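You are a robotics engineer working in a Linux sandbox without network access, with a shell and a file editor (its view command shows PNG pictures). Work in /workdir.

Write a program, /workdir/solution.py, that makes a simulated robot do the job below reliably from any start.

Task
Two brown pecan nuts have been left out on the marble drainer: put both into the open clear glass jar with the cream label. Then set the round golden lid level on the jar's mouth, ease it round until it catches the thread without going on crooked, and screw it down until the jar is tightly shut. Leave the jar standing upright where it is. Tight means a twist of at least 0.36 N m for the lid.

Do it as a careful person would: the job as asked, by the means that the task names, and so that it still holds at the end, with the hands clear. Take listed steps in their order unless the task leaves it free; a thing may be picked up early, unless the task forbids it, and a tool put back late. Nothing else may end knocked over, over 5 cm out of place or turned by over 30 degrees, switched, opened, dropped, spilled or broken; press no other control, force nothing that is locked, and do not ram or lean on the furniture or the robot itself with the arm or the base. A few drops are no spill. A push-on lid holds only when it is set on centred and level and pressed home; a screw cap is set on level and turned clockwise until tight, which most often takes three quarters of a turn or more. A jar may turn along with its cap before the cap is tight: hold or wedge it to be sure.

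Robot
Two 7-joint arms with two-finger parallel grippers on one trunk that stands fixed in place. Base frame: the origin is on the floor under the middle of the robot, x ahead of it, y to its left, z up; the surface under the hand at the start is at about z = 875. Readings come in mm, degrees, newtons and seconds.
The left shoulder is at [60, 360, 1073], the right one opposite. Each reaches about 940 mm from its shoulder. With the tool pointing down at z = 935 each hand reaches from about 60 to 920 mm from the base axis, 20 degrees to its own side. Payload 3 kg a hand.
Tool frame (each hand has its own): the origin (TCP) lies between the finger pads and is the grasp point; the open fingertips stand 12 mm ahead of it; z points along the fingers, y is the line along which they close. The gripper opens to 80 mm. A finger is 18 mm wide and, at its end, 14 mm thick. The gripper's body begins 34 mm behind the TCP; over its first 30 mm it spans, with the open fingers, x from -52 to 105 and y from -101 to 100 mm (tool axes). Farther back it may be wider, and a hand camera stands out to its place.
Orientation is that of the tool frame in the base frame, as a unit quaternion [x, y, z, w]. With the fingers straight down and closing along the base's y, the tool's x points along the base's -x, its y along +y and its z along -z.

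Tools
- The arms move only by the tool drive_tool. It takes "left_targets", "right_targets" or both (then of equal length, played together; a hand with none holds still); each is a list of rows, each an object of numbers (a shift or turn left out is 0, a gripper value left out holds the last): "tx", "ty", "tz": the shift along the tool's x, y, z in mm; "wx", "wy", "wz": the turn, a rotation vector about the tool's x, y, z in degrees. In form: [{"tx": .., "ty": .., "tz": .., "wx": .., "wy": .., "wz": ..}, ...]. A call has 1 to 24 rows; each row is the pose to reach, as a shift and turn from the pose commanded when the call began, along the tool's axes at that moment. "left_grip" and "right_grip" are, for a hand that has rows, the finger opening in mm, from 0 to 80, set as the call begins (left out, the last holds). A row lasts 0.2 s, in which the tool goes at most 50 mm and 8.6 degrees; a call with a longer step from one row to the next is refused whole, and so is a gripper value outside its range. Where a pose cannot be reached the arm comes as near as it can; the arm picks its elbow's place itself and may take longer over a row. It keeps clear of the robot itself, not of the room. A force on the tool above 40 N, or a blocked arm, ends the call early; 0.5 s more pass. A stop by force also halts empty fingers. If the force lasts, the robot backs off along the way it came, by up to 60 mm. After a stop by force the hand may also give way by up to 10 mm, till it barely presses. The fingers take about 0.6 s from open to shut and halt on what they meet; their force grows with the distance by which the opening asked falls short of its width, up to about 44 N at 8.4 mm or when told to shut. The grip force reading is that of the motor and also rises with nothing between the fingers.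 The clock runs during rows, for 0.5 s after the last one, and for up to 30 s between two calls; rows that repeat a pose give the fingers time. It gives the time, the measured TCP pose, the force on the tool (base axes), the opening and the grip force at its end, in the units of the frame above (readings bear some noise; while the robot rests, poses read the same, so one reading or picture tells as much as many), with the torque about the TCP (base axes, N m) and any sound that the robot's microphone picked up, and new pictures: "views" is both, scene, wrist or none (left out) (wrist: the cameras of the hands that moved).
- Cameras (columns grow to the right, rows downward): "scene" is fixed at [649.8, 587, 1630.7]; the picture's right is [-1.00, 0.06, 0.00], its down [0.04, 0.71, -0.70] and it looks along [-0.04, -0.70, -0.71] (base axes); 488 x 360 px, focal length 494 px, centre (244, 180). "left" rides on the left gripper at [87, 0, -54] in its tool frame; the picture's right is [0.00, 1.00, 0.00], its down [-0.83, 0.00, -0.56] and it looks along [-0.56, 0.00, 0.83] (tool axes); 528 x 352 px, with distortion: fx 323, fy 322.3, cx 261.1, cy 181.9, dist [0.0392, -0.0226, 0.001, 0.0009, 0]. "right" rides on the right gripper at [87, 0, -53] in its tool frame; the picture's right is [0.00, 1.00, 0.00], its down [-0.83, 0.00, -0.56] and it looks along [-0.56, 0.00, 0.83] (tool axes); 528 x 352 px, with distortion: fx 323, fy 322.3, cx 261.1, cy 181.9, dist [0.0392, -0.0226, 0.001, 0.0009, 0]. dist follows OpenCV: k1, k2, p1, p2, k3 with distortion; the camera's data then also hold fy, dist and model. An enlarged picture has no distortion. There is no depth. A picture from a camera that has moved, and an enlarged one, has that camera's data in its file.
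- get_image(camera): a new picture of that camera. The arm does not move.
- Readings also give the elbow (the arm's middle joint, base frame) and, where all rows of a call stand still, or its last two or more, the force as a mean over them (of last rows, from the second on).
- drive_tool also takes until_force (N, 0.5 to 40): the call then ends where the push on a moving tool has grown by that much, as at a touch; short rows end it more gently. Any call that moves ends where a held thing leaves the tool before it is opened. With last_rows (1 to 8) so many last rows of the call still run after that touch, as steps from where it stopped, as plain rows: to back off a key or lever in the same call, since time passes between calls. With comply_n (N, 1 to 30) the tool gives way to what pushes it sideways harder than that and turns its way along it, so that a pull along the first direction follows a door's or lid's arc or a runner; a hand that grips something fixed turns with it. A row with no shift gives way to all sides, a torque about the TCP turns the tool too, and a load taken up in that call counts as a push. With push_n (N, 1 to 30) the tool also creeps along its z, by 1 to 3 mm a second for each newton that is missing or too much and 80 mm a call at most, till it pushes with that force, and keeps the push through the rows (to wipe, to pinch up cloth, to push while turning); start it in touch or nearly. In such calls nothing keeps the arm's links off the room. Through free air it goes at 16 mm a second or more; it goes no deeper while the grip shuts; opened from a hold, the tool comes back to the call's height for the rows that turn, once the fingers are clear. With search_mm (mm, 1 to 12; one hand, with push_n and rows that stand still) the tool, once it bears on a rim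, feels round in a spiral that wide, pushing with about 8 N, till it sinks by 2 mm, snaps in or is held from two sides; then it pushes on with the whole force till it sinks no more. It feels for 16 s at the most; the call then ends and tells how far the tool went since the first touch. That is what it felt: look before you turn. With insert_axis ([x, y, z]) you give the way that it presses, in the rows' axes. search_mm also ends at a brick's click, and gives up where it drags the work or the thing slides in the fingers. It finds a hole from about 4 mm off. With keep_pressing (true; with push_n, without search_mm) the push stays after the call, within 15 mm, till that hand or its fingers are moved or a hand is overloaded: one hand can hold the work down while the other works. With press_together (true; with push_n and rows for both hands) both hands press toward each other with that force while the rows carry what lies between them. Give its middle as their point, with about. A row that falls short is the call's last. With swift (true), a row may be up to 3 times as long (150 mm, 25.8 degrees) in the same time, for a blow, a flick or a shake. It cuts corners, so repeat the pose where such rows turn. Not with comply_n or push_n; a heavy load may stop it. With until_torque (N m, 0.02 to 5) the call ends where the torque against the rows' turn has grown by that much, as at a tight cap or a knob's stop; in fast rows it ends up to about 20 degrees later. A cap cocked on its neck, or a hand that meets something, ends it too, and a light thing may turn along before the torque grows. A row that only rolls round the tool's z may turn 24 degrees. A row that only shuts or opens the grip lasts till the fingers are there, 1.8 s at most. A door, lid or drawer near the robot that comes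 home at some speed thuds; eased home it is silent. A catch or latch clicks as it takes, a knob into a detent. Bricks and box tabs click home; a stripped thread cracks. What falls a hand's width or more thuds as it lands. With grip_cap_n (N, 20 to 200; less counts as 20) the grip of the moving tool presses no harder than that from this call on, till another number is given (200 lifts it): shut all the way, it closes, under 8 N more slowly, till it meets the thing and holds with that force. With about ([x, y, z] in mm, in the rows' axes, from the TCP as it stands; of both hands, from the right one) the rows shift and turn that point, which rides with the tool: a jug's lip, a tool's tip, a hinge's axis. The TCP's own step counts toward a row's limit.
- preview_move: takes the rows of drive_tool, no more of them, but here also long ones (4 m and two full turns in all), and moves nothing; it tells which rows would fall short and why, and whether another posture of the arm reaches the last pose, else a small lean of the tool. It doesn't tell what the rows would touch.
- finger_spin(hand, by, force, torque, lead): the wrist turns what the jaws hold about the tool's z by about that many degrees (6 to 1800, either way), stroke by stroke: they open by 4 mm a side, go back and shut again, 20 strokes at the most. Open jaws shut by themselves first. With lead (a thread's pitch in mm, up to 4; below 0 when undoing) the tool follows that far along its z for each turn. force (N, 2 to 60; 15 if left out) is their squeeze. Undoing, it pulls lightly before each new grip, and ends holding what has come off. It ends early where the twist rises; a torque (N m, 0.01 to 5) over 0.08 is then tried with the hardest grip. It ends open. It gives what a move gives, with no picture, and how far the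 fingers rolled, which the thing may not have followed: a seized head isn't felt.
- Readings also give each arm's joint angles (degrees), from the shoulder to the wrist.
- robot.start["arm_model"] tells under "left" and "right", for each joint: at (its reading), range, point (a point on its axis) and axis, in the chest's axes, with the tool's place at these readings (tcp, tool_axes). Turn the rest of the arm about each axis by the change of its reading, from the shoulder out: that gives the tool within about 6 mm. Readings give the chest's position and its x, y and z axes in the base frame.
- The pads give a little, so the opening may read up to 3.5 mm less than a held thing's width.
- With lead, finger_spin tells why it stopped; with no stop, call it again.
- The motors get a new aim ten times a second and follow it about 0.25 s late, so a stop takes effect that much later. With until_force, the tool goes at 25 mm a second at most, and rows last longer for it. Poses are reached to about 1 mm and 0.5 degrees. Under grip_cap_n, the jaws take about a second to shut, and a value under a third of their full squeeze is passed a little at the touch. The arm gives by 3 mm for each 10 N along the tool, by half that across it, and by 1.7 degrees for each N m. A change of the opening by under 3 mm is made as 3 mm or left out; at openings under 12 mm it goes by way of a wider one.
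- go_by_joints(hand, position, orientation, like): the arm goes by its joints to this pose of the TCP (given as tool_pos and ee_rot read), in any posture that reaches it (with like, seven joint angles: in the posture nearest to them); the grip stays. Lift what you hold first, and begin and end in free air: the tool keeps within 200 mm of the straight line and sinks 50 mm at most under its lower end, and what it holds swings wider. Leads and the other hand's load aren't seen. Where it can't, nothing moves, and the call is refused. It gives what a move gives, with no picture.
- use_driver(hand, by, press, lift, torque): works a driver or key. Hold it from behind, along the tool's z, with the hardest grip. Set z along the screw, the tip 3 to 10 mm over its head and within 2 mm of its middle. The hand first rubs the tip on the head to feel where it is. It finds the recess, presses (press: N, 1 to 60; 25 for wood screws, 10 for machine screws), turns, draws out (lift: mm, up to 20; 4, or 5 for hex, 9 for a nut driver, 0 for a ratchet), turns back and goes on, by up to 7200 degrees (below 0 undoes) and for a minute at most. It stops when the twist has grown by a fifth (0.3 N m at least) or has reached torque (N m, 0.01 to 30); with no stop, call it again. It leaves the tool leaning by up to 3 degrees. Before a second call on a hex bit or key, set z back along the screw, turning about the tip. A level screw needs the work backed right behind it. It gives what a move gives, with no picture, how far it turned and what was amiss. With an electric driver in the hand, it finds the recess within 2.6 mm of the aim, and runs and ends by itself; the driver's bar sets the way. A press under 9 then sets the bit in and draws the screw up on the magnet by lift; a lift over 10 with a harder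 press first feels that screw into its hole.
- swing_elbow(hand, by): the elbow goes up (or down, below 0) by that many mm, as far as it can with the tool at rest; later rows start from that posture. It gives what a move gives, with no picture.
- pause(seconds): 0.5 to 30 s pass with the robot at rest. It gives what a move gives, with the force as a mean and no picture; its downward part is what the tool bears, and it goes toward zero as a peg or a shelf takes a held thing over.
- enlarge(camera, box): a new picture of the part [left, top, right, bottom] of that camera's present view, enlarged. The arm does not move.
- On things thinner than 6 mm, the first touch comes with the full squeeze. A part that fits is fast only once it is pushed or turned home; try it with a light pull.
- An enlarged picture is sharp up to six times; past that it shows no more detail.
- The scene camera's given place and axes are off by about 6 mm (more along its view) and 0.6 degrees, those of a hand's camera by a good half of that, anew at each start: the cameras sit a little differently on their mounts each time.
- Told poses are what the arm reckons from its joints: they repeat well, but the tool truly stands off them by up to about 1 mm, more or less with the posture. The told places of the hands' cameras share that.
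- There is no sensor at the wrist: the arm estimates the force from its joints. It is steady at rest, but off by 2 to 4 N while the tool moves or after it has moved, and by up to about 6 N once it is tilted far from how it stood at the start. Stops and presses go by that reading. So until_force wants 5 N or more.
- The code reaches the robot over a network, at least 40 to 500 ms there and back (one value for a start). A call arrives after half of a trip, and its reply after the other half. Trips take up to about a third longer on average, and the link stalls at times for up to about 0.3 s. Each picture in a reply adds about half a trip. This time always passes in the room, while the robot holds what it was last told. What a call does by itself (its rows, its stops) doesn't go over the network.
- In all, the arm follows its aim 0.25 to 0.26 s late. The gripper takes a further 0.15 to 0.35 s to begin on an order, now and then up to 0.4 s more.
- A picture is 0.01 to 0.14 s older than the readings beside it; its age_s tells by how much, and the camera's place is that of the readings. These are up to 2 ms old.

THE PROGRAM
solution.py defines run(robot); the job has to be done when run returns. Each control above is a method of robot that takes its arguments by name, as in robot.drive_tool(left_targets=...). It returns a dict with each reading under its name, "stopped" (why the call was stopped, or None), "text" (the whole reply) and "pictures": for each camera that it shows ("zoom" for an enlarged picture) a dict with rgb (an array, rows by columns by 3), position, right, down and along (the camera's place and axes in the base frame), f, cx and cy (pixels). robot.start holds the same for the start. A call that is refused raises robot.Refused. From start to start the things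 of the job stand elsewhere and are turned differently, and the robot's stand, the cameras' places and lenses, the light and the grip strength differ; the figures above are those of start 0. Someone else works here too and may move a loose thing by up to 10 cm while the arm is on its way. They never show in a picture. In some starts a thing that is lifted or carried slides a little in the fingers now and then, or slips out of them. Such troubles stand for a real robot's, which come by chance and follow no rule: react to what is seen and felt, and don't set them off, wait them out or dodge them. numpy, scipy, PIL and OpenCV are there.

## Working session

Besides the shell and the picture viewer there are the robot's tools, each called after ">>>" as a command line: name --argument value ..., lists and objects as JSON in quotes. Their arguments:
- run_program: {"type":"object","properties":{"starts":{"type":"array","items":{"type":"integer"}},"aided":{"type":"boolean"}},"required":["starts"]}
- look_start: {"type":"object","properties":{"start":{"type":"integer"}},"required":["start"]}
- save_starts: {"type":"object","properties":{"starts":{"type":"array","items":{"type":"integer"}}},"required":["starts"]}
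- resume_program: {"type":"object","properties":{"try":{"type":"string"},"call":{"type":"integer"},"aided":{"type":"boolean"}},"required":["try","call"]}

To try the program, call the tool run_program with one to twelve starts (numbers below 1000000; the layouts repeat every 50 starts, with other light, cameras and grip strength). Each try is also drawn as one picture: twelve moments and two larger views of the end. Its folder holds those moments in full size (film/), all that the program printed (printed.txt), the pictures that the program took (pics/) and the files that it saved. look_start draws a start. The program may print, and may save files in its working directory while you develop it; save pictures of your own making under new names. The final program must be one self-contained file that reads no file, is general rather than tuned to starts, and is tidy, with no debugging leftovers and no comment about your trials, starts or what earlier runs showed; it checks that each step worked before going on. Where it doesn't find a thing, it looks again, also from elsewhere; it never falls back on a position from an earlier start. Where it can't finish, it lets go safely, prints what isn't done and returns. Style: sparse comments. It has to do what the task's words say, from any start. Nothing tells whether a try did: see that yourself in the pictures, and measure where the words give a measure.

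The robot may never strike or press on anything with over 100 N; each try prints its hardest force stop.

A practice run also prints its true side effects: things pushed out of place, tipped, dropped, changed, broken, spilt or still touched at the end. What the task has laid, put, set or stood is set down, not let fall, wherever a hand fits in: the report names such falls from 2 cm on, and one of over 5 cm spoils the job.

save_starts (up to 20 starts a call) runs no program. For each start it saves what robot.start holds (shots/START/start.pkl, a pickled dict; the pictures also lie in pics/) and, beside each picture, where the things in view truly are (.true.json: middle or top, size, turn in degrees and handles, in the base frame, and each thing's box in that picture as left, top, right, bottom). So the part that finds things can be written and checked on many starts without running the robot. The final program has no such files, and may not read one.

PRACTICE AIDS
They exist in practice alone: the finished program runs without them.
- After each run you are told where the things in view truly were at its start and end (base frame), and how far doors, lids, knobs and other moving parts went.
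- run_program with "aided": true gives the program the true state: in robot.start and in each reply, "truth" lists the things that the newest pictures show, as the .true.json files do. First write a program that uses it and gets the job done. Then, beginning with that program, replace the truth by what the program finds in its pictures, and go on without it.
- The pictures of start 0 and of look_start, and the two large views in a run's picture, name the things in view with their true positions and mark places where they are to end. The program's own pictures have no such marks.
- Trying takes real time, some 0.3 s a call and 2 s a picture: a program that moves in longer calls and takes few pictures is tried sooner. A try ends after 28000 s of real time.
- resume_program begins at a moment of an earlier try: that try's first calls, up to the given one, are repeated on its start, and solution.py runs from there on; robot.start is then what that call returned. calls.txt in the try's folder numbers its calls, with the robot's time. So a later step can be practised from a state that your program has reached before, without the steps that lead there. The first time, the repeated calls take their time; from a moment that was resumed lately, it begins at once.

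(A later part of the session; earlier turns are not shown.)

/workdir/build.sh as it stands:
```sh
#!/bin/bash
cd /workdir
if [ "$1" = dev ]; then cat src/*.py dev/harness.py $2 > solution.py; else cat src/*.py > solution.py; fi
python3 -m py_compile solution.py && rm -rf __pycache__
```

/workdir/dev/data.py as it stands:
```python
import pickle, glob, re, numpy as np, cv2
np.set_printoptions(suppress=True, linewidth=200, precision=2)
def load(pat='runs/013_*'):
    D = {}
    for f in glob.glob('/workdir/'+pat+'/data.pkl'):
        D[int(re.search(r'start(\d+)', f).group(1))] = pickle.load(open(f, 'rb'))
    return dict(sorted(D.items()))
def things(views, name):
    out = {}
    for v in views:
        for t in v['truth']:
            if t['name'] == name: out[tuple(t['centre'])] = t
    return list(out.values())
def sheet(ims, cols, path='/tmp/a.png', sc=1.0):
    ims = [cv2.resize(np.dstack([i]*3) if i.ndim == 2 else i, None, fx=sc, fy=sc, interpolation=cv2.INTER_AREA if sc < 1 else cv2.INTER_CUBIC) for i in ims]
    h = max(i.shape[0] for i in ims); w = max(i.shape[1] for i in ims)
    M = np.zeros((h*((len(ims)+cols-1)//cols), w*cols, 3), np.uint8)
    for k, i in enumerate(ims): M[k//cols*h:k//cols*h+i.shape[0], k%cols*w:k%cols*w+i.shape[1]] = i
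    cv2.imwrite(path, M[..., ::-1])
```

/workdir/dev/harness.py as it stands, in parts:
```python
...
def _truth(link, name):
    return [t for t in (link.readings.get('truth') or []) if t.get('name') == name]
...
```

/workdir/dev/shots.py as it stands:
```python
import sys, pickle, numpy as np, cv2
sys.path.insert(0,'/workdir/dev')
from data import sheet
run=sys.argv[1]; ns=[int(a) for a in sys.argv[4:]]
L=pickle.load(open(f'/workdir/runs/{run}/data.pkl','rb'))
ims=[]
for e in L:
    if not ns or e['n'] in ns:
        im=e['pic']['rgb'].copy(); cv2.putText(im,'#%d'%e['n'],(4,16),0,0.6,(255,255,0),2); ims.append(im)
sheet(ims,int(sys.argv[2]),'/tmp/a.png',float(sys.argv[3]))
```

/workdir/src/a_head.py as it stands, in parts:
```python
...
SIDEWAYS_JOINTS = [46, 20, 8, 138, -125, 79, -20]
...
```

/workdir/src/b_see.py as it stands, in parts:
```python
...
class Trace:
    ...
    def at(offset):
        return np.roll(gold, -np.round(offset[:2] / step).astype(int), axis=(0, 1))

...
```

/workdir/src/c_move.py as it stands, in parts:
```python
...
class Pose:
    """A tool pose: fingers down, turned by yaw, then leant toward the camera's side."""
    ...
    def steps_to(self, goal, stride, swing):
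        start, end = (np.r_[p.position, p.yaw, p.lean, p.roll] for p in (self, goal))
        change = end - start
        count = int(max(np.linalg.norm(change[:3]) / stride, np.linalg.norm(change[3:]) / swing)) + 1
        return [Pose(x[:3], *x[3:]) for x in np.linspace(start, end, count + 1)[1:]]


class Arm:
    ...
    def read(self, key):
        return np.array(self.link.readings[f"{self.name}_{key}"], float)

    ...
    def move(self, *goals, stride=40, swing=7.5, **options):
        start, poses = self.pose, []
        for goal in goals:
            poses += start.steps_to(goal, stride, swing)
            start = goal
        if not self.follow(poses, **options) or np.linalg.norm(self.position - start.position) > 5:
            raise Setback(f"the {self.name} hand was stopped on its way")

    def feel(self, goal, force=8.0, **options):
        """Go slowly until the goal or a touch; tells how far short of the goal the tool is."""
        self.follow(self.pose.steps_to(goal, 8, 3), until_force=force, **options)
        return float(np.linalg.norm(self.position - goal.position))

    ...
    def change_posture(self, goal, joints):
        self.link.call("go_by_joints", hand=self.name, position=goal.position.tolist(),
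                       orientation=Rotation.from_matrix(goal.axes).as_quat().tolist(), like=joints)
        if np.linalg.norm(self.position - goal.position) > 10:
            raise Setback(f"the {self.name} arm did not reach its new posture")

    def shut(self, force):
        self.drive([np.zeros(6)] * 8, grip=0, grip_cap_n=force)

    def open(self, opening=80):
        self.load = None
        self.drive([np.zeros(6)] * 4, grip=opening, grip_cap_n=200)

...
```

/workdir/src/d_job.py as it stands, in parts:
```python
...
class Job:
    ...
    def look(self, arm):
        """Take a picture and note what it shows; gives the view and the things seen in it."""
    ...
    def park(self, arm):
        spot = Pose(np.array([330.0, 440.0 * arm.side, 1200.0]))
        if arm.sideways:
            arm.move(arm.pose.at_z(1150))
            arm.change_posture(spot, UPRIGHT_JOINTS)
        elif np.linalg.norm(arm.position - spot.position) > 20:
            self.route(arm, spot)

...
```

```bash
cd /workdir && cat shots/1/pics/*scene.true.json | head -c 1500; echo; grep -n "get_image" runs/017_start19/calls.txt | sed -n 16,28p | tr '\n' ' '; sed -n 88,96p runs/017_start19/calls.txt; python3 dev/shots.py 017_start19 3 1.0 83 85 88 91 | head; python3 - <<'E'
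import pickle
L=pickle.load(open('/workdir/runs/017_start19/data.pkl','rb'))
print([(e['n'],e['hand']) for e in L][:30])
E
```

```text
{"time_s": 0.0, "things": [{"name": "pecan nut", "centre": [685.0, -153.0, 887.0], "size": [40.0, 22.0, 25.0], "yaw": 162.0, "tilt": 0, "foot_top_z": [875.0, 900.0], "box": [367, 278, 388, 292]}, {"name": "biscuit jar", "centre": [480.0, -100.0, 930.0], "size": [80.0, 80.0, 108.0], "yaw": 84.0, "tilt": 2, "foot_top_z": [875.0, 985.0], "box": [242, 240, 287, 308]}, {"name": "pecan nut", "centre": [701.0, 97.0, 887.0], "size": [40.0, 22.0, 25.0], "yaw": -50.0, "tilt": 0, "foot_top_z": [875.0, 900.0], "box": [320, 204, 336, 216]}, {"name": "lid", "centre": [650.0, -20.0, 882.0], "size": [68.0, 68.0, 15.0], "yaw": -90.0, "tilt": 0, "foot_top_z": [875.0, 890.0], "box": [313, 234, 347, 261]}, {"name": "dish sponge", "centre": [798.0, 185.0, 913.0], "corners": [[813.0, 137.0, 892.0], [807.0, 234.0, 892.0], [782.0, 233.0, 945.0], [789.0, 135.0, 945.0]], "top_z": 947.0, "box": [335, 162, 366, 190]}, {"name": "dish soap bottle", "centre": [854.0, 71.0, 967.0], "size": [52.0, 52.0, 183.0], "yaw": -80.0, "tilt": 1, "foot_top_z": [875.0, 1059.0], "box": [384, 186, 407, 214]}, {"name": "sponge caddy", "centre": [805.0, 175.0, 896.0], "size": [135.0, 85.0, 42.0], "yaw": -86.0, "tilt": 0, "foot_top_z": [875.0, 917.0], "box": [329, 162, 380, 204]}, {"name": "blue sink cloth", "centre": [805.0, -66.0, 877.0], "corners": [[859.0, 46.0, 876.0], [766.0, 69.0, 876.0], [746.0, -190.0, 876.0], [846.0, -199.0, 876.0]], "top_z": 896.0, "own_corners": [[766.0, 69.0, 876.0], [746.0, -190.0, 876.0], [750
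60:60 105.3 s get_image 63:63 111.2 s get_image 68:68 121.0 s get_image 74:74 127.7 s get_image 81:81 136.3 s get_image 86:86 147.1 s get_image 88:88 152.5 s get_image 90:90 155.6 s get_image 100:100 178.1 s get_image 104:104 186.6 s get_image 107:107 194.0 s get_image 110:110 200.2 s get_image 113:113 205.7 s get_image 88 152.5 s get_image
89 155.5 s drive_tool
90 155.6 s get_image
91 157.9 s drive_tool
92 160.6 s drive_tool
93 163.6 s drive_tool
94 165.8 s drive_tool
95 168.3 s drive_tool
96 169.3 s drive_tool
[(3, 'left'), (6, 'left'), (8, 'left'), (10, 'left'), (14, 'right'), (16, 'right'), (18, 'right'), (20, 'right'), (23, 'right'), (31, 'right'), (39, 'right'), (41, 'right'), (44, 'right'), (50, 'right'), (58, 'right'), (60, 'right'), (63, 'right'), (68, 'right'), (74, 'right'), (81, 'right'), (86, 'left'), (88, 'left'), (90, 'left'), (100, 'left'), (104, 'left'), (107, 'right'), (110, 'left'), (113, 'right'), (116, 'left'), (119, 'right')]
```

```bash
cd /workdir && python3 dev/shots.py 017_start19 3 1.0 81 86 88 90 100 110
```

```text
(no output)
```

View /tmp/a.png

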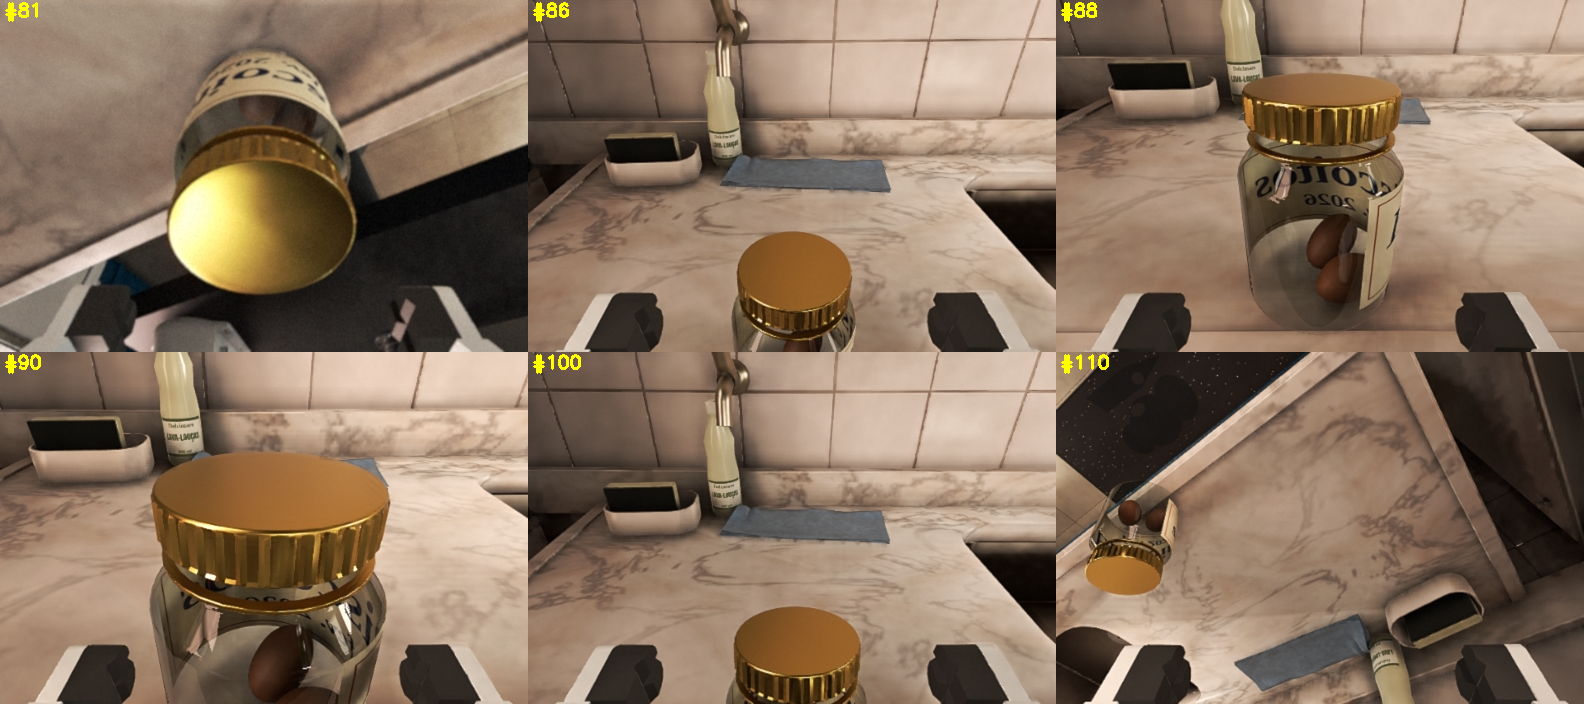

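View /workdir/runs/017_start3/film.png

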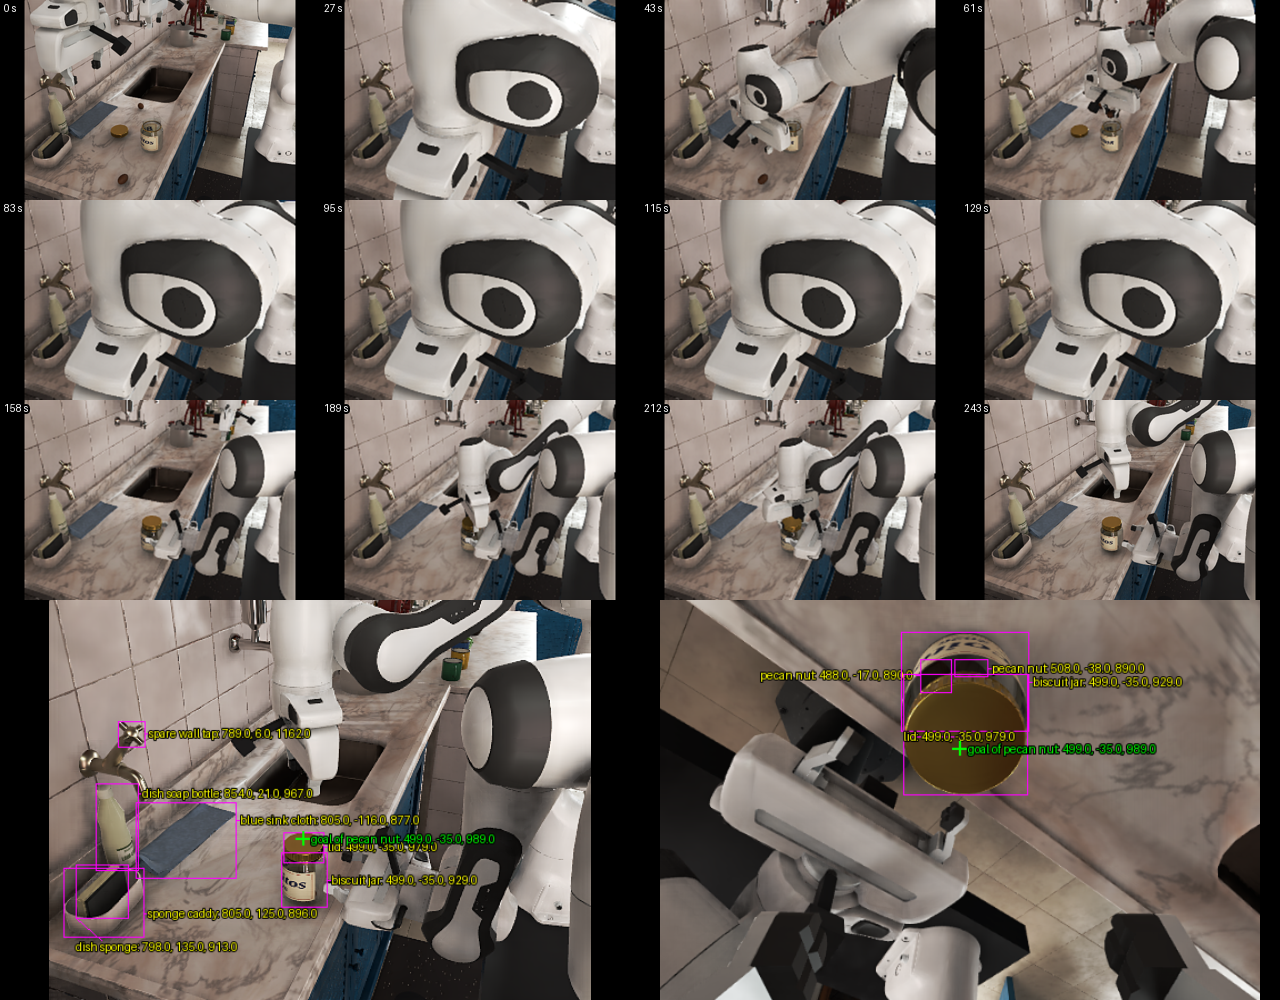

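```bash
cd /workdir && cat > dev/e12.py <<'E'

def run(robot):
    job = Job(robot)
    L, R = job.arms
    def show(tag):
        L.look()
        print(tag, L.position, 'w', L.width, 'ff', L.read('finger_force'), 'F', L.read('force'), [(t['centre'], t['yaw'], t['tilt']) for t in _truth(job.link, 'biscuit jar')])
    show('begin')
    L.open(); show('open')
    p = L.pose
    for d in (3, 6, 10, 15, 25):
        L.move(p.at(p.position - [d, 0, 0]), stride=3); show('back %d' % d)
    jar = np.array(_truth(job.link, 'biscuit jar')[0]['centre'])
    for z in (935, 945, 952, 958):
        L.move(p.at([jar[0]-40, jar[1], z]), stride=10)
        for gap in (14, 8, 0):
            L.feel(p.at([jar[0]-gap, jar[1], z])); show('z %d gap %d' % (z, gap))
            if gap < 10: L.shut(200); show('   shut'); L.open()
        L.move(p.at([jar[0]-40, jar[1], z]), stride=4); show('out')
        jar = np.array(_truth(job.link, 'biscuit jar')[0]['centre'])
E
./build.sh dev dev/e12.py
```

```text
(no output)
```

>>> resume_program --try "017_start19" --call 92 --aided true

```text
start 19: the program ran to its end; ended at 243 s after 73 calls; force stops 0; side effects: none; picture: runs/019_start19/film.png
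truly, at the start (base frame, mm): pecan nut middle [513.0, -136.0, 887.0], turned 126.0 degrees; biscuit jar middle [478.0, -42.0, 930.0], turned 59.0 degrees; pecan nut middle [498.0, 103.0, 887.0], turned -16.0 degrees; sink tap middle [744.0, -512.0, 1176.0], turned to 0.0 degrees (shut 0.0, open 120.0); spare wall tap middle [789.0, 56.0, 1162.0], turned to 0.0 degrees (shut 0.0, open 120.0); dish sponge middle [798.0, 185.0, 913.0]; lid middle [650.0, -20.0, 882.0], turned -90.0 degrees; dish soap bottle middle [854.0, 71.0, 967.0], turned -80.0 degrees; sponge caddy middle [805.0, 175.0, 896.0], turned -86.0 degrees
truly, at the end (base frame, mm): pecan nut middle [510.0, -50.0, 890.0], turned -55.0 degrees; biscuit jar middle [497.0, -41.0, 929.0], turned 50.0 degrees; pecan nut middle [483.0, -55.0, 890.0], turned -64.0 degrees; lid middle [497.0, -41.0, 982.0], turned -94.0 degrees; blue sink cloth middle [805.0, -66.0, 877.0], its own corners [[766.0, 69.0, 876.0], [746.0, -190.0, 876.0], [750.0, -191.0, 878.0], [776.0, 65.0, 881.0]], 51% lying open; dish sponge middle [798.0, 185.0, 913.0]; dish soap bottle middle [854.0, 71.0, 967.0], turned -80.0 degrees; sponge caddy middle [805.0, 175.0, 896.0], turned -86.0 degrees
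truly, parts that move: sink tap turns from 0 (shut) to 120 (open) degrees: 0 at the start, 0 to 0 on the way, 0 at the end; spare wall tap turns from 0 (shut) to 120 (open) degrees: 0 at the start, 0 to 0 on the way, 0 at the end; front right burner knob turns from 0 (shut) to 160 (open) degrees: 0 at the start, 0 to 0 on the way, 0 at the end; back right burner knob turns from 0 (shut) to 160 (open) degrees: 0 at the start, 0 to 0 on the way, 0 at the end; oven knob turns from 0 (shut) to 170 (open) degrees: 0 at the start, 0 to 0 on the way, 0 at the end; back left burner knob turns from 0 (shut) to 160 (open) degrees: 0 at the start, 0 to 0 on the way, 0 at the end; oven lamp switch turns from 0 (shut) to 30 (open) degrees: -0 at the start, -0 to -0 on the way, -0 at the end
ose now lies on the row's line, as far a"]
z 935 gap 0 [460.3 -42.  934.9] w 80.0 ff 0.0 F [-4.1  1.2  2.1] [([479.0, -41.0, 930.0], 57.0, 2)]
   shut ('left', array([460.2, -41.4, 934.6]), 75.7, 27.0)
   shut [460.2 -41.4 934.6] w 75.7 ff 27.0 F [-4.9  3.   0.6] [([479.0, -41.0, 930.0], 57.0, 2)]
out [439.6 -41.  935. ] w 80.0 ff 0.0 F [-1.8  1.8  0.5] [([479.0, -41.0, 930.0], 57.0, 2)]
z 945 gap 14 [465.  -40.7 945.5] w 80.0 ff 0.1 F [-1.1  0.8  0.4] [([479.0, -41.0, 930.0], 57.0, 2)]
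z 945 gap 8 [470.4 -41.3 944. ] w 80.0 ff 0.1 F [-2.7  1.9  1.5] [([479.0, -41.0, 930.0], 57.0, 1)]
   shut ('left', array([470.4, -41.4, 944.1]), 79.6, 26.9)
   shut [470.4 -41.4 944.1] w 79.6 ff 26.9 F [-3.5  2.1  2.7] [([479.0, -41.0, 930.0], 57.0, 1)]
z 945 gap 0 [478.6 -41.  945.7] w 80.0 ff 0.0 F [-2.5  0.5  1. ] [([485.0, -41.0, 929.0], 56.0, 0)]
   shut ('left', array([478.7, -40.7, 945.6]), 79.6, 26.8)
   shut [478.7 -40.7 945.6] w 79.6 ff 26.8 F [-2.1  1.6  1. ] [([485.0, -41.0, 929.0], 56.0, 0)]
out [439.2 -41.9 944.9] w 80.0 ff 0.0 F [-1.3  1.1  1. ] [([485.0, -41.0, 929.0], 56.0, 0)]
z 952 gap 14 [471.9 -41.  952.7] w 80.0 ff 0.1 F [-0.8  2.1 -1.1] [([485.0, -41.0, 929.0], 56.0, 0)]
z 952 gap 8 [476.8 -41.  951.4] w 80.0 ff 0.0 F [-0.4  2.1  1. ] [([485.0, -41.0, 929.0], 55.0, 0)]
   shut ('left', array([476.8, -41. , 951.4]), 79.2, 27.1)
   shut [476.8 -41.  951.4] w 79.2 ff 27.1 F [-0.9  1.3  1. ] [([485.0, -41.0, 929.0], 55.0, 0)]
z 952 gap 0 [484.5 -41.1 952.2] w 80.0 ff 0.0 F [-0.5  1.6  1.5] [([491.0, -41.0, 929.0], 54.0, 0)]
   shut ('left', array([484.5, -41.1, 952.2]), 79.2, 27.4)
   shut [484.5 -41.1 952.2] w 79.2 ff 27.4 F [-0.3  2.4  1.8] [([491.0, -41.0, 929.0], 54.0, 0)]
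out [444.7 -40.9 952.3] w 80.0 ff 0.0 F [ 0.5 -1.2  0.6] [([491.0, -41.0, 929.0], 54.0, 0)]
z 958 gap 14 [477.3 -40.6 958.5] w 80.0 ff 0.1 F [-1.3  0.3  0.7] [([491.0, -41.0, 929.0], 54.0, 0)]
z 958 gap 8 [483.1 -41.3 957.4] w 80.0 ff 0.0 F [0.3 1.1 1.1] [([491.0, -41.0, 929.0], 52.0, 0)]
   shut ('left', array([483.1, -41.4, 957.4]), 78.8, 26.9)
   shut [483.1 -41.4 957.4] w 78.8 ff 26.9 F [0.  0.5 0.6] [([491.0, -41.0, 929.0], 52.0, 0)]
z 958 gap 0 [491.2 -40.9 958.6] w 80.0 ff 0.1 F [-1.2  1.5 -0.3] [([498.0, -42.0, 929.0], 50.0, 0)]
   shut ('left', array([490.9, -41.1, 958.6]), 78.0, 27.1)
   shut [490.9 -41.1 958.6] w 78.0 ff 27.1 F [-1.1  1.5  0. ] [([497.0, -41.0, 929.0], 50.0, 0)]
out [451.4 -40.9 957.7] w 80.0 ff 0.0 F [-1.2  0.4  1. ] [([497.0, -41.0, 929.0], 50.0, 0)]
```

```bash
cd /workdir && head -14 runs/019_start19/printed.txt | cut -c1-200
```

```text
begin [472.3 -41.6 944.8] w 79.6 ff 27.2 F [-0.2 -0.7 -0.4] [([479.0, -41.0, 930.0], 57.0, 2)]
open [472.3 -41.5 944.8] w 80.0 ff 0.0 F [-1.1  0.  -0.4] [([479.0, -41.0, 930.0], 57.0, 2)]
back 3 [469.3 -41.7 944.8] w 80.0 ff 0.0 F [-0.6  1.4 -0.5] [([479.0, -41.0, 930.0], 57.0, 2)]
back 6 [466.1 -41.8 944.9] w 80.0 ff 0.2 F [-0.4  2.4  0.6] [([479.0, -41.0, 930.0], 57.0, 2)]
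back 10 [462.3 -40.7 944.7] w 80.0 ff 0.0 F [-0.3  2.2  0.9] [([479.0, -41.0, 930.0], 57.0, 2)]
back 15 [457.4 -42.6 944.5] w 80.0 ff 0.0 F [-0.7  0.7  0.4] [([479.0, -41.0, 930.0], 57.0, 2)]
back 25 [447.1 -40.9 945.5] w 80.0 ff 0.1 F [-1.2  0.6 -0.7] [([479.0, -41.0, 930.0], 57.0, 2)]
   #15 t=173.9 drive_tool ["stopped in row 5 (left hand): the force on the tool changed by as much as was asked; the commanded pose now lies on the row's line, as far a"]
z 935 gap 14 [460.7 -41.6 934.4] w 80.0 ff 0.1 F [-3.2  1.6  1.2] [([479.0, -41.0, 930.0], 57.0, 2)]
   #17 t=175.3 drive_tool ["stopped in row 2 (left hand): the force on the tool changed by as much as was asked; the commanded pose now lies on the row's line, as far a"]
z 935 gap 8 [460.6 -42.  934.2] w 80.0 ff 0.1 F [-3.4  0.7  1.5] [([479.0, -41.0, 930.0], 57.0, 2)]
   shut ('left', array([460.2, -41.6, 933.9]), 75.7, 27.1)
   shut [460.2 -41.6 933.9] w 75.7 ff 27.1 F [-0.4  0.5  1.1] [([479.0, -41.0, 930.0], 57.0, 2)]
   #22 t=181.2 drive_tool ["stopped in row 2 (left hand): the force on the tool changed by as much as was asked; the commanded pose now lies on the row's line, as far a"]
```

```bash
cd /workdir && python3 - <<'E'
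import json,glob,collections
seen=collections.defaultdict(list)
for f in sorted(glob.glob('shots/*/pics/*.true.json')):
    T=json.load(open(f))['things']
    for t in T:
        if 'tap' in t['name']: seen[t['name']].append((f,t))
for k,v in seen.items():
    print(k,len(v)); print(v[0]); print(v[-1])
E
ls shots; ls runs/018_start14/film
```

```text
spare wall tap 48
('shots/0/pics/000_left.true.json', {'name': 'spare wall tap', 'centre': [839.0, 56.0, 1162.0], 'handles': [[838.0, 56.0, 1163.0]], 'moves': 'turns', 'axis': [-0.67, 0.08, 0.74], 'pivot': [849.0, 55.0, 1151.0], 'now': 0.0, 'shut_open': [0.0, 120.0]})
('shots/9/pics/000_scene.true.json', {'name': 'spare wall tap', 'centre': [839.0, 56.0, 1162.0], 'handles': [[838.0, 56.0, 1163.0]], 'moves': 'turns', 'axis': [-0.67, 0.08, 0.74], 'pivot': [849.0, 55.0, 1151.0], 'now': 0.0, 'shut_open': [0.0, 120.0], 'box': [62, 182, 98, 210]})
sink tap 27
('shots/10/pics/000_left.true.json', {'name': 'sink tap', 'centre': [794.0, -462.0, 1176.0], 'handles': [[793.0, -462.0, 1176.0]], 'moves': 'turns', 'axis': [-1.0, 0.0, 0.0], 'pivot': [809.0, -462.0, 1176.0], 'now': 0.0, 'shut_open': [0.0, 120.0]})
('shots/9/pics/000_scene.true.json', {'name': 'sink tap', 'centre': [794.0, -512.0, 1176.0], 'handles': [[793.0, -512.0, 1176.0]], 'moves': 'turns', 'axis': [-1.0, 0.0, 0.0], 'pivot': [809.0, -512.0, 1176.0], 'now': 0.0, 'shut_open': [0.0, 120.0], 'box': [63, 34, 76, 53]})
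0
1
10
11
12
13
14
15
16
17
18
19
2
3
4
5
6
7
8
9
00_0s.png
01_7s.png
02_7s.png
03_13s.png
04_19s.png
05_26s.png
06_26s.png
07_33s.png
08_39s.png
09_45s.png
10_45s.png
11_50s.png
```

View /workdir/runs/018_start14/film/00_0s.png

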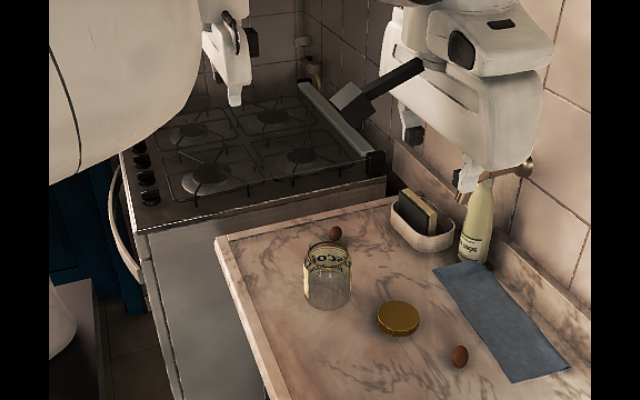

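```bash
cd /workdir && python3 - <<'E'
import json,cv2,numpy as np,sys
sys.path.insert(0,'dev')
ims=[]
for s in (9,2,3,7,12,16):
    im=cv2.imread(f'shots/{s}/pics/000_scene.png'); c=json.load(open(f'shots/{s}/pics/000_scene.json'))
    T=json.load(open(f'shots/{s}/pics/000_scene.true.json'))['things']
    o=[t for t in T if t['name']=='lid']
    im=cv2.resize(im,None,fx=1.1,fy=1.1,interpolation=cv2.INTER_CUBIC)
    if o:
        o=np.array(o[0]['centre']); corner=np.r_[o[:2]+[97,-173],0]
        def pr(p):
            d=np.array(p)+corner-c['position']; return (int(1.1*(c['cx']+c['f']*d@c['right']/(d@c['along']))),int(1.1*(c['cy']+c['f']*d@c['down']/(d@c['along']))))
        for x in (-160,-80,0,80):
            cv2.line(im,pr([x,-319,1000]),pr([x,-319,1260]),(0,255,0),1)
        for z in (1000,1100,1200): cv2.line(im,pr([-160,-319,z]),pr([118,-319,z]),(0,255,255),1)
    ims.append(im[...,::-1])
from data import sheet
sheet(ims,3,'/tmp/a.png')
E
```

```text
(no output)
```

View /tmp/a.png

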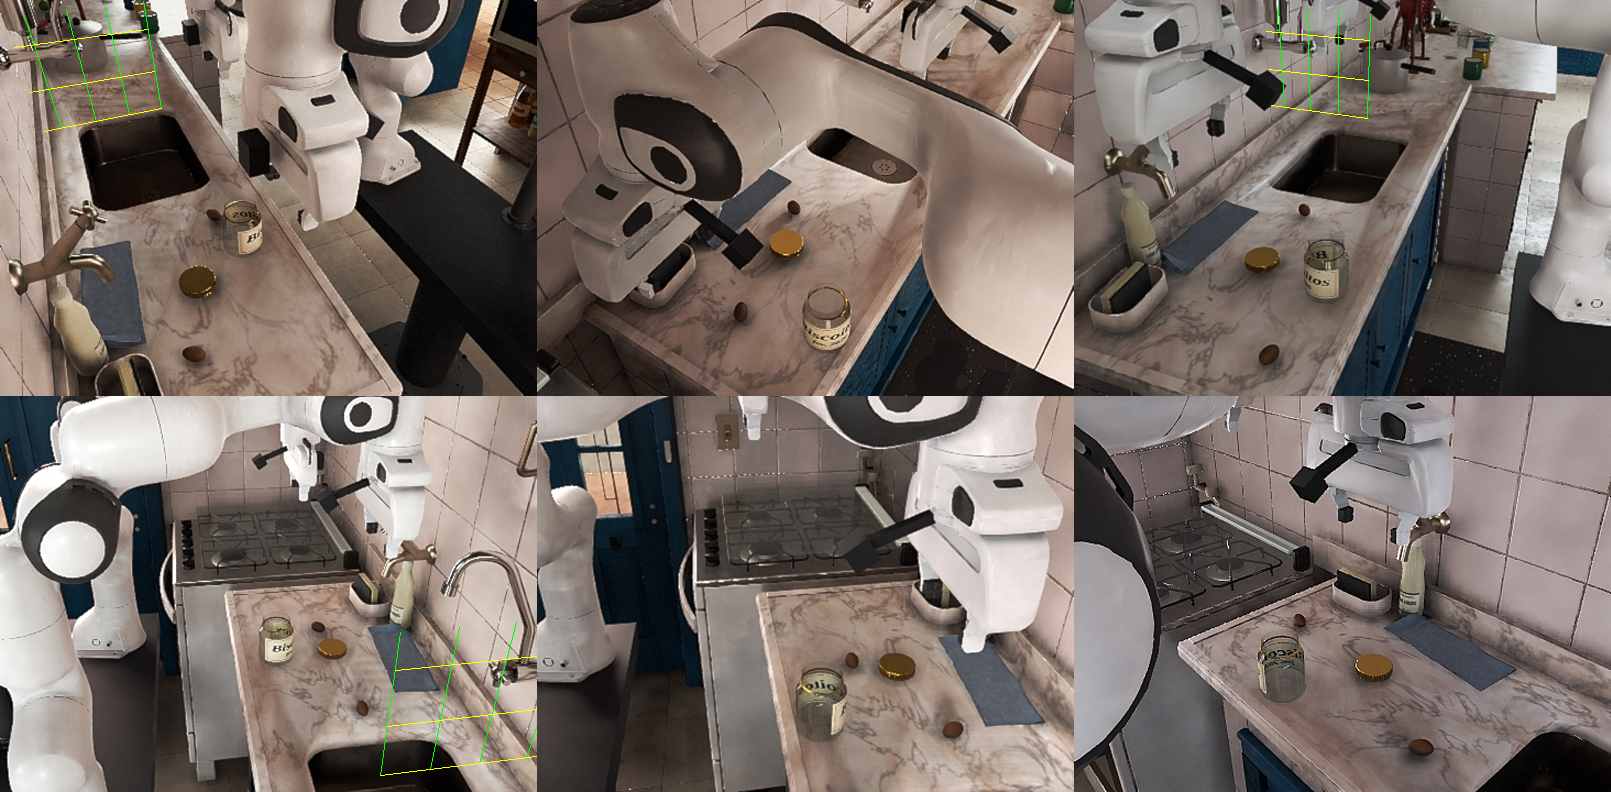

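```bash
cd /workdir && python3 - <<'E'
import json,numpy as np
c=json.load(open('shots/7/pics/000_scene.json'))
corner=np.array([600+97,30-173,0.])
for u,v in [(443,196),(480,156),(525,230),(497,280),(525,75),(520,20)]:
    d=np.array(c['along'])+np.array(c['right'])*(u/1.1-c['cx'])/c['f']+np.array(c['down'])*(v/1.1-c['cy'])/c['f']
    t=(corner[1]-319-c['position'][1])/d[1]
    print((u,v),(np.array(c['position'])+t*d-corner).round())
E
cat > dev/e13.py <<'E'

def run(robot):
    job = Job(robot)
    L, R = job.arms
    job.park(L); job.park(R)
    for arm, x, y in ((R, 600, -60), (R, 660, -80), (L, 600, -120), (L, 660, -110)):
        pose = Pose(np.array([x - 90, y + 80 * arm.side, 1150.]), -180 * arm.side, -94)
        arm.change_posture(pose, SIDEWAYS_JOINTS)
        arm.move(pose.at([x, y, 1050]), pose.at([x, y, 965]))
        short = arm.feel(pose.at([x, y, 915]))
        print(arm.name, x, y, 'touch at', arm.position, arm.read('force'), arm.read('wrist_torque'), arm.read('joint angles'), arm.read('elbow'))
        arm.move(pose.at([x, y, 1050]))
        job.park(arm)
E
./build.sh dev dev/e13.py
```

```text
(443, 196) [-112. -319. 1316.]
(480, 156) [ -74. -319. 1368.]
(525, 230) [  13. -319. 1254.]
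(497, 280) [  -9. -319. 1173.]
(525, 75) [ -40. -319. 1466.]
(520, 20) [ -61. -319. 1526.]
```

>>> run_program --starts '[7]' --aided true

```text
start 7: the program crashed; ended at 13 s after 4 calls; force stops 1, the hardest at 43 N; side effects: biscuit jar is still touched; picture: runs/020_start7/film.png
truly, at the start (base frame, mm): pecan nut middle [606.0, -190.0, 887.0], turned 82.0 degrees; biscuit jar middle [462.0, 26.0, 929.0], turned 72.0 degrees; pecan nut middle [587.0, 122.0, 887.0], turned -45.0 degrees; spare wall tap middle [739.0, 106.0, 1162.0], turned to 0.0 degrees (shut 0.0, open 120.0); sink tap middle [694.0, -462.0, 1176.0], turned to 0.0 degrees (shut 0.0, open 120.0); dish sponge middle [748.0, 235.0, 913.0]; lid middle [600.0, 30.0, 882.0], turned -90.0 degrees; dish soap bottle middle [804.0, 121.0, 967.0], turned -80.0 degrees; sponge caddy middle [755.0, 225.0, 896.0], turned -86.0 degrees
truly, at the end (base frame, mm): pecan nut middle [606.0, -190.0, 887.0], turned 82.0 degrees; biscuit jar middle [461.0, 27.0, 929.0], turned 73.0 degrees; pecan nut middle [587.0, 122.0, 887.0], turned -45.0 degrees; lid middle [600.0, 30.0, 882.0], turned -90.0 degrees; blue sink cloth middle [755.0, -17.0, 877.0], its own corners [[716.0, 118.0, 876.0], [696.0, -140.0, 876.0], [700.0, -141.0, 878.0], [726.0, 115.0, 881.0]], 51% lying open; spare wall tap middle [739.0, 106.0, 1162.0], turned to 0.0 degrees (shut 0.0, open 120.0); dish soap bottle middle [804.0, 121.0, 967.0], turned -80.0 degrees; dish sponge middle [748.0, 235.0, 913.0]; sponge caddy middle [755.0, 225.0, 896.0], turned -86.0 degrees; front right pan grate middle [415.0, 589.0, 886.0], turned -90.0 degrees; front right burner cap middle [415.0, 589.0, 887.0],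 turned -90.0 degrees; sink tap middle [694.0, -462.0, 1176.0], turned to 0.0 degrees (shut 0.0, open 120.0)
truly, parts that move: spare wall tap turns from 0 (shut) to 120 (open) degrees: 0 at the start, 0 to 0 on the way, 0 at the end; sink tap turns from 0 (shut) to 120 (open) degrees: 0 at the start, 0 to 0 on the way, 0 at the end; front right burner knob turns from 0 (shut) to 160 (open) degrees: 0 at the start, 0 to 0 on the way, 0 at the end; back right burner knob turns from 0 (shut) to 160 (open) degrees: 0 at the start, 0 to 0 on the way, 0 at the end; oven knob turns from 0 (shut) to 170 (open) degrees: 0 at the start, 0 to 0 on the way, 0 at the end
   #4 t=12.4 drive_tool ['stops so far: 1, the hardest at 43 N', 'stopped in row 7 (right hand): the force on the tool passed its limit at 43 N (the readings are from after the stop); the commanded pose is ']
Traceback (most recent call last):
  File "solution.py", line 1012, in run
    arm.move(pose.at([x, y, 1050]), pose.at([x, y, 965]))
    ~~~~~~~~^^^^^^^^^^^^^^^^^^^^^^^^^^^^^^^^^^^^^^^^^^^^^
  File "solution.py", line 491, in move
    raise Setback(f"the {self.name} hand was stopped on its way")
<run_path>.Setback: the right hand was stopped on its way
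```

```bash
cd /workdir && python3 - <<'E'
import json,glob
for s in range(20):
    d={}
    for f in glob.glob(f'shots/{s}/pics/*.true.json'):
        for t in json.load(open(f))['things']:
            if t['name'] in('lid','biscuit jar','pecan nut'): d[(t['name'][:3],)+tuple(int(v) for v in t['centre'][:2])]=(int(t['yaw']))
    print(s,' '.join('%s(%d,%d)'%k+('y%d'%v if k[0]=='pec' else '') for k,v in sorted(d.items())))
E
```

```text
0 bis(565,59) pec(615,-36)y151 pec(752,144)y-4
1 bis(480,-100) lid(650,-20) pec(685,-153)y162 pec(701,97)y-50
2 bis(479,115) pec(629,162)y-61 pec(691,-112)y153
3 bis(499,-34) lid(650,-70) pec(522,152)y-105 pec(644,-267)y139
4 bis(530,44) lid(700,-20) pec(621,-247)y57 pec(773,71)y56
5 bis(545,-76) lid(650,-70) pec(585,-258)y177 pec(685,156)y-135
6 bis(503,-86) pec(703,-124)y-6 pec(722,63)y13
7 bis(462,26) lid(600,30) pec(587,122)y-45 pec(606,-190)y82
8 bis(518,-107) lid(650,-20) pec(656,-256)y1 pec(720,139)y-90
9 bis(584,-82) lid(700,-20) pec(613,-184)y-61 pec(750,128)y-31
10 bis(531,30) lid(700,30) pec(556,109)y110 pec(635,-11)y75
11 bis(511,55) lid(650,-20) pec(671,255)y-82 pec(729,-139)y-105
12 bis(530,-94) pec(620,56)y86 pec(734,-150)y-158
13 bis(476,18) lid(600,-70) pec(606,170)y-152 pec(642,-155)y155
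14 bis(566,128) lid(650,30) pec(640,269)y-120 pec(697,-77)y45
15 bis(486,-198) lid(650,-70) pec(636,-242)y-77 pec(658,67)y-36
16 bis(542,50) lid(700,-20) pec(607,-213)y125 pec(694,198)y73
17 bis(531,126) pec(626,-65)y71 pec(695,163)y123
18 bis(521,84) lid(650,-20) pec(626,164)y68 pec(628,-122)y84
19 bis(478,-42) lid(650,-20) pec(498,103)y-16 pec(513,-136)y126
```

```bash
cd /workdir && sed -i 's/((R, 600, -60), (R, 660, -80), (L, 600, -120), (L, 660, -110))/((R, 520, -110), (R, 580, -110), (R, 630, -110), (R, 680, -110))/; s/arm.move(pose.at(\[x, y, 1050\]), pose.at(\[x, y, 965\]))/arm.move(pose.at([x, y, 1050]), pose.at([x, y, 1000]))/' dev/e13.py && ./build.sh dev dev/e13.py
```

```text
(no output)
```

>>> run_program --starts '[2]' --aided true

```text
start 2: the program ran to its end; ended at 75 s after 26 calls; force stops 0; side effects: none; picture: runs/021_start2/film.png
truly, at the start (base frame, mm): pecan nut middle [691.0, -112.0, 887.0], turned 153.0 degrees; biscuit jar middle [479.0, 115.0, 930.0], turned -138.0 degrees; pecan nut middle [629.0, 162.0, 887.0], turned -61.0 degrees; front right pan grate middle [465.0, 539.0, 886.0], turned -90.0 degrees; front right burner cap middle [465.0, 539.0, 887.0], turned -90.0 degrees; back right pan grate middle [685.0, 539.0, 886.0], turned -90.0 degrees; back right burner cap middle [685.0, 539.0, 887.0], turned -90.0 degrees; dish sponge middle [798.0, 185.0, 913.0]
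truly, at the end (base frame, mm): pecan nut middle [691.0, -112.0, 887.0], turned 153.0 degrees; biscuit jar middle [479.0, 115.0, 930.0], turned -138.0 degrees; pecan nut middle [629.0, 162.0, 887.0], turned -61.0 degrees; front right pan grate middle [465.0, 539.0, 886.0], turned -90.0 degrees; front right burner cap middle [465.0, 539.0, 887.0], turned -90.0 degrees; sink tap middle [744.0, -512.0, 1176.0], turned to 0.0 degrees (shut 0.0, open 120.0)
truly, parts that move: sink tap turns from 0 (shut) to 120 (open) degrees: 0 at the start, 0 to 0 on the way, 0 at the end
   #5 t=14.6 drive_tool ["stopped in row 10 (right hand): the force on the tool changed by as much as was asked; the commanded pose now lies on the row's line, as far"]
right 520 -110 touch at [ 520.2 -109.8  932.1] [-0.1 -0.5  0.6] [-0.5 -0.2 -0. ] [  17.    17.    25.2  150.4 -139.7   87.6  -14.1] [ 205.9 -278.9 1353. ]
   #11 t=31.8 drive_tool ["stopped in row 10 (right hand): the force on the tool changed by as much as was asked; the commanded pose now lies on the row's line, as far"]
right 580 -110 touch at [ 579.7 -110.3  933.6] [-0.7 -2.2  0.1] [-0.6 -0.3  0.3] [  24.1   19.7   12.4  142.  -144.1   80.4  -14.4] [ 219. -269. 1343.]
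   #17 t=50.1 drive_tool ['the right wrist leant on something, up to 42 N', 'hardest press of base, trunk or arm so far: 41 N', 'stops so far: 1', 'stopped in row 10 (right hand): the arm was blocked (hand on something outside); the commanded pose is now the measured one']
right 630 -110 touch at [ 630.  -110.   949.9] [-0.2 -2.2 -1. ] [-0.6 -0.3 -0. ] [  27.3   21.5    5.3  134.6 -146.6   75.   -14.4] [ 227.  -265.1 1337.1]
   #18 t=51.6 drive_tool ['hardest press of base, trunk or arm so far: 41 N', 'stops so far: 1']
   #19 t=53.1 drive_tool ['hardest press of base, trunk or arm so far: 41 N', 'stops so far: 1']
   #20 t=57.4 go_by_joints ['hardest press of base, trunk or arm so far: 41 N', 'stops so far: 1']
   #21 t=61.9 go_by_joints ['hardest press of base, trunk or arm so far: 41 N', 'stops so far: 1']
   #22 t=64.0 drive_tool ['hardest press of base, trunk or arm so far: 41 N', 'stops so far: 1']
   #23 t=67.8 drive_tool ['the right wrist leant on something, up to 42 N', 'hardest press of base, trunk or arm so far: 42 N', 'stops so far: 2', 'stopped in row 10 (right hand): the arm was blocked (hand on something outside); the commanded pose is now the measured one']
right 680 -110 touch at [ 680.9 -108.7  938.4] [-0.3 -1.2 -1.2] [-0.7 -0.3  0. ] [  25.5   28.1    4.   125.2 -149.6   71.7  -14.7] [ 257.1 -260.  1313. ]
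   #24 t=69.3 drive_tool ['the right wrist leant on something, up to 12 N', 'hardest press of base, trunk or arm so far: 42 N', 'stops so far: 2']
   #25 t=70.8 drive_tool ['hardest press of base, trunk or arm so far: 42 N', 'stops so far: 2']
   #26 t=75.1 go_by_joints ['hardest press of base, trunk or arm so far: 42 N', 'stops so far: 2']
```

```bash
cd /workdir && cat > dev/e14.py <<'E'

def run(robot):
    job = Job(robot)
    L, R = job.arms
    def show(tag, arm): print(tag, arm.position, arm.read('joint angles').round().astype(int), arm.read('elbow').round())
    show('begin', R); show('begin', L)
    job.park(L); show('parked', R)
    goal = Pose(np.array([698., -77, 1025]), 48)
    for k in range(2):
        for p in R.pose.steps_to(goal, 120, 30):
            R.move(p); show('  way', R)
        R.move(Pose(np.array([330., -440, 1200]))); show('back', R)
        R.move(goal); show('direct', R)
        R.move(Pose(np.array([330., -440, 1200]))); show('back', R)
E
./build.sh dev dev/e14.py; sed -n 14,22p runs/017_start14/log.txt | cut -c1-150
```

```text
#32 t=64.5 look l [ 567.  127. 1025.] y-116 l0 w21: ring[-0.  -1.2](1.00) lid[ 0.6 -1.5  0.2](0.94) nut[-0.3 -2. ](0.71)y9
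   #37 t=71.5 drive_tool ['heard: thud']
#40 t=74.1 look l [ 537.   68. 1065.] y-116 l-18 w80: ring[-0.2 -1.2](1.00) lid[ 0.6 -1.1  0.4](0.94) nut[ 1.2 -2.1](0.65)y-0
   count_nuts (1, 0.99)
   plan_grasp ('right', array([698.2, -79.1, 890. ]), 45, 0, 46, 'room 34.1')
#43 t=82.3 look r [ 700.  -81. 1025.] y45 l0 w46: lid[ 1.   0.2 -0. ](0.94) nut[ 0.9 -0.4](0.79)y3
   plan_grasp ('right', array([697.9, -77.4, 890. ]), 48, 0, 46, 'room 34.5')
#46 t=88.1 look r [698. -77. 935.] y48 l-0 w46: nut[ 1.2 -0.1](0.76)y4
   shut ('right', array([697.7, -77.6, 889.6]), 21.4, 17.3)
```

>>> resume_program --try "017_start14" --call 40 --aided true

```text
start 14: the program ran to its end; ended at 115 s after 17 calls; force stops 0; side effects: none; picture: runs/022_start14/film.png
truly, at the start (base frame, mm): pecan nut middle [697.0, -77.0, 887.0], turned 45.0 degrees; biscuit jar middle [566.0, 128.0, 929.0], turned 165.0 degrees; pecan nut middle [640.0, 269.0, 887.0], turned -120.0 degrees; spare wall tap middle [789.0, 106.0, 1162.0], turned to 0.0 degrees (shut 0.0, open 120.0); front right pan grate middle [465.0, 589.0, 886.0], turned -90.0 degrees; lid middle [650.0, 30.0, 882.0], turned -90.0 degrees; front right burner cap middle [465.0, 589.0, 887.0], turned -90.0 degrees; front right burner knob middle [320.0, 547.0, 878.0], turned to 0.0 degrees (shut 0.0, open 160.0)
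truly, at the end (base frame, mm): pecan nut middle [697.0, -77.0, 887.0], turned 45.0 degrees; biscuit jar middle [566.0, 128.0, 929.0], turned 165.0 degrees; pecan nut middle [561.0, 132.0, 890.0], turned -116.0 degrees; front right burner knob middle [320.0, 547.0, 878.0], turned to 0.0 degrees (shut 0.0, open 160.0); front right pan grate middle [465.0, 589.0, 886.0], turned -90.0 degrees; front right burner cap middle [465.0, 589.0, 887.0], turned -90.0 degrees; back right burner knob middle [320.0, 632.0, 878.0], turned to 0.0 degrees (shut 0.0, open 160.0); oven knob middle [320.0, 715.0, 878.0], turned to 0.0 degrees (shut 0.0, open 170.0)
truly, parts that move: spare wall tap turns from 0 (shut) to 120 (open) degrees: 0 at the start, 0 to 0 on the way, 0 at the end; front right burner knob turns from 0 (shut) to 160 (open) degrees: 0 at the start, 0 to 0 on the way, 0 at the end; back right burner knob turns from 0 (shut) to 160 (open) degrees: 0 at the start, 0 to 0 on the way, 0 at the end; oven knob turns from 0 (shut) to 170 (open) degrees: 0 at the start, 0 to 0 on the way, 0 at the end; oven lamp switch turns from 0 (shut) to 30 (open) degrees: -0 at the start, -0 to -0 on the way, -0 at the end; glass stove lid turns from 0 (shut) to 93 (open) degrees: -0 at the start, -0 to -0 on the way, -0 at the end
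begin [ 330.7 -439.8 1202.7] [ 45 -67 -33 139 -31 103  23] [ -96. -579. 1259.]
begin [ 536.9   68.1 1065.1] [ 44   4  -8 114 -18  66 -72] [ 143.  295. 1382.]
parked [ 330.9 -439.7 1202.7] [ 45 -67 -33 139 -31 103  23] [ -96. -579. 1259.]
  way [ 404.6 -367.5 1167.6] [ 57 -56 -40 138 -32  90  22] [ -20. -576. 1304.]
  way [ 478.  -294.1 1131.7] [ 71 -41 -50 133 -31  78  16] [  65. -539. 1346.]
  way [ 551.1 -222.1 1096.5] [ 91 -24 -69 122 -24  68   5] [ 139. -458. 1374.]
  way [ 624.3 -149.2 1060. ] [ 137  -26 -108  106  -28   68    0] [ 233. -412. 1345.]
  way [ 697.5  -76.7 1024.9] [ 161  -45 -120   83  -39   75   -4] [ 322. -373. 1268.]
back [ 330.1 -440.4 1199. ] [ 45 -68 -33 140 -32 102  24] [ -98. -581. 1254.]
direct [ 697.   -76.2 1025.7] [ 161  -45 -119   82  -40   76   -3] [ 322. -373. 1267.]
back [ 330.2 -441.  1198.4] [ 45 -68 -33 140 -32 102  23] [ -98. -581. 1255.]
  way [ 404.8 -368.3 1163.9] [ 57 -56 -40 139 -32  90  22] [ -20. -579. 1302.]
  way [ 477.  -295.6 1129.3] [ 71 -42 -50 133 -31  78  17] [  65. -541. 1345.]
  way [ 550.7 -222.7 1094.8] [ 92 -25 -69 123 -25  68   6] [ 141. -463. 1372.]
  way [ 624.2 -149.2 1059.5] [ 136  -27 -106  106  -28   68    1] [ 234. -417. 1343.]
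  way [ 698.1  -76.7 1024.5] [ 161  -46 -119   82  -40   76   -4] [ 324. -373. 1265.]
back [ 326.9 -438.1 1198.8] [ 45 -69 -33 140 -31 102  24] [-101. -581. 1252.]
direct [ 698.9  -79.3 1022.8] [ 161  -45 -120   82  -40   76   -3] [ 323. -373. 1267.]
back [ 330.4 -440.7 1199. ] [ 46 -69 -34 140 -32 103  24] [ -94. -587. 1251.]
```

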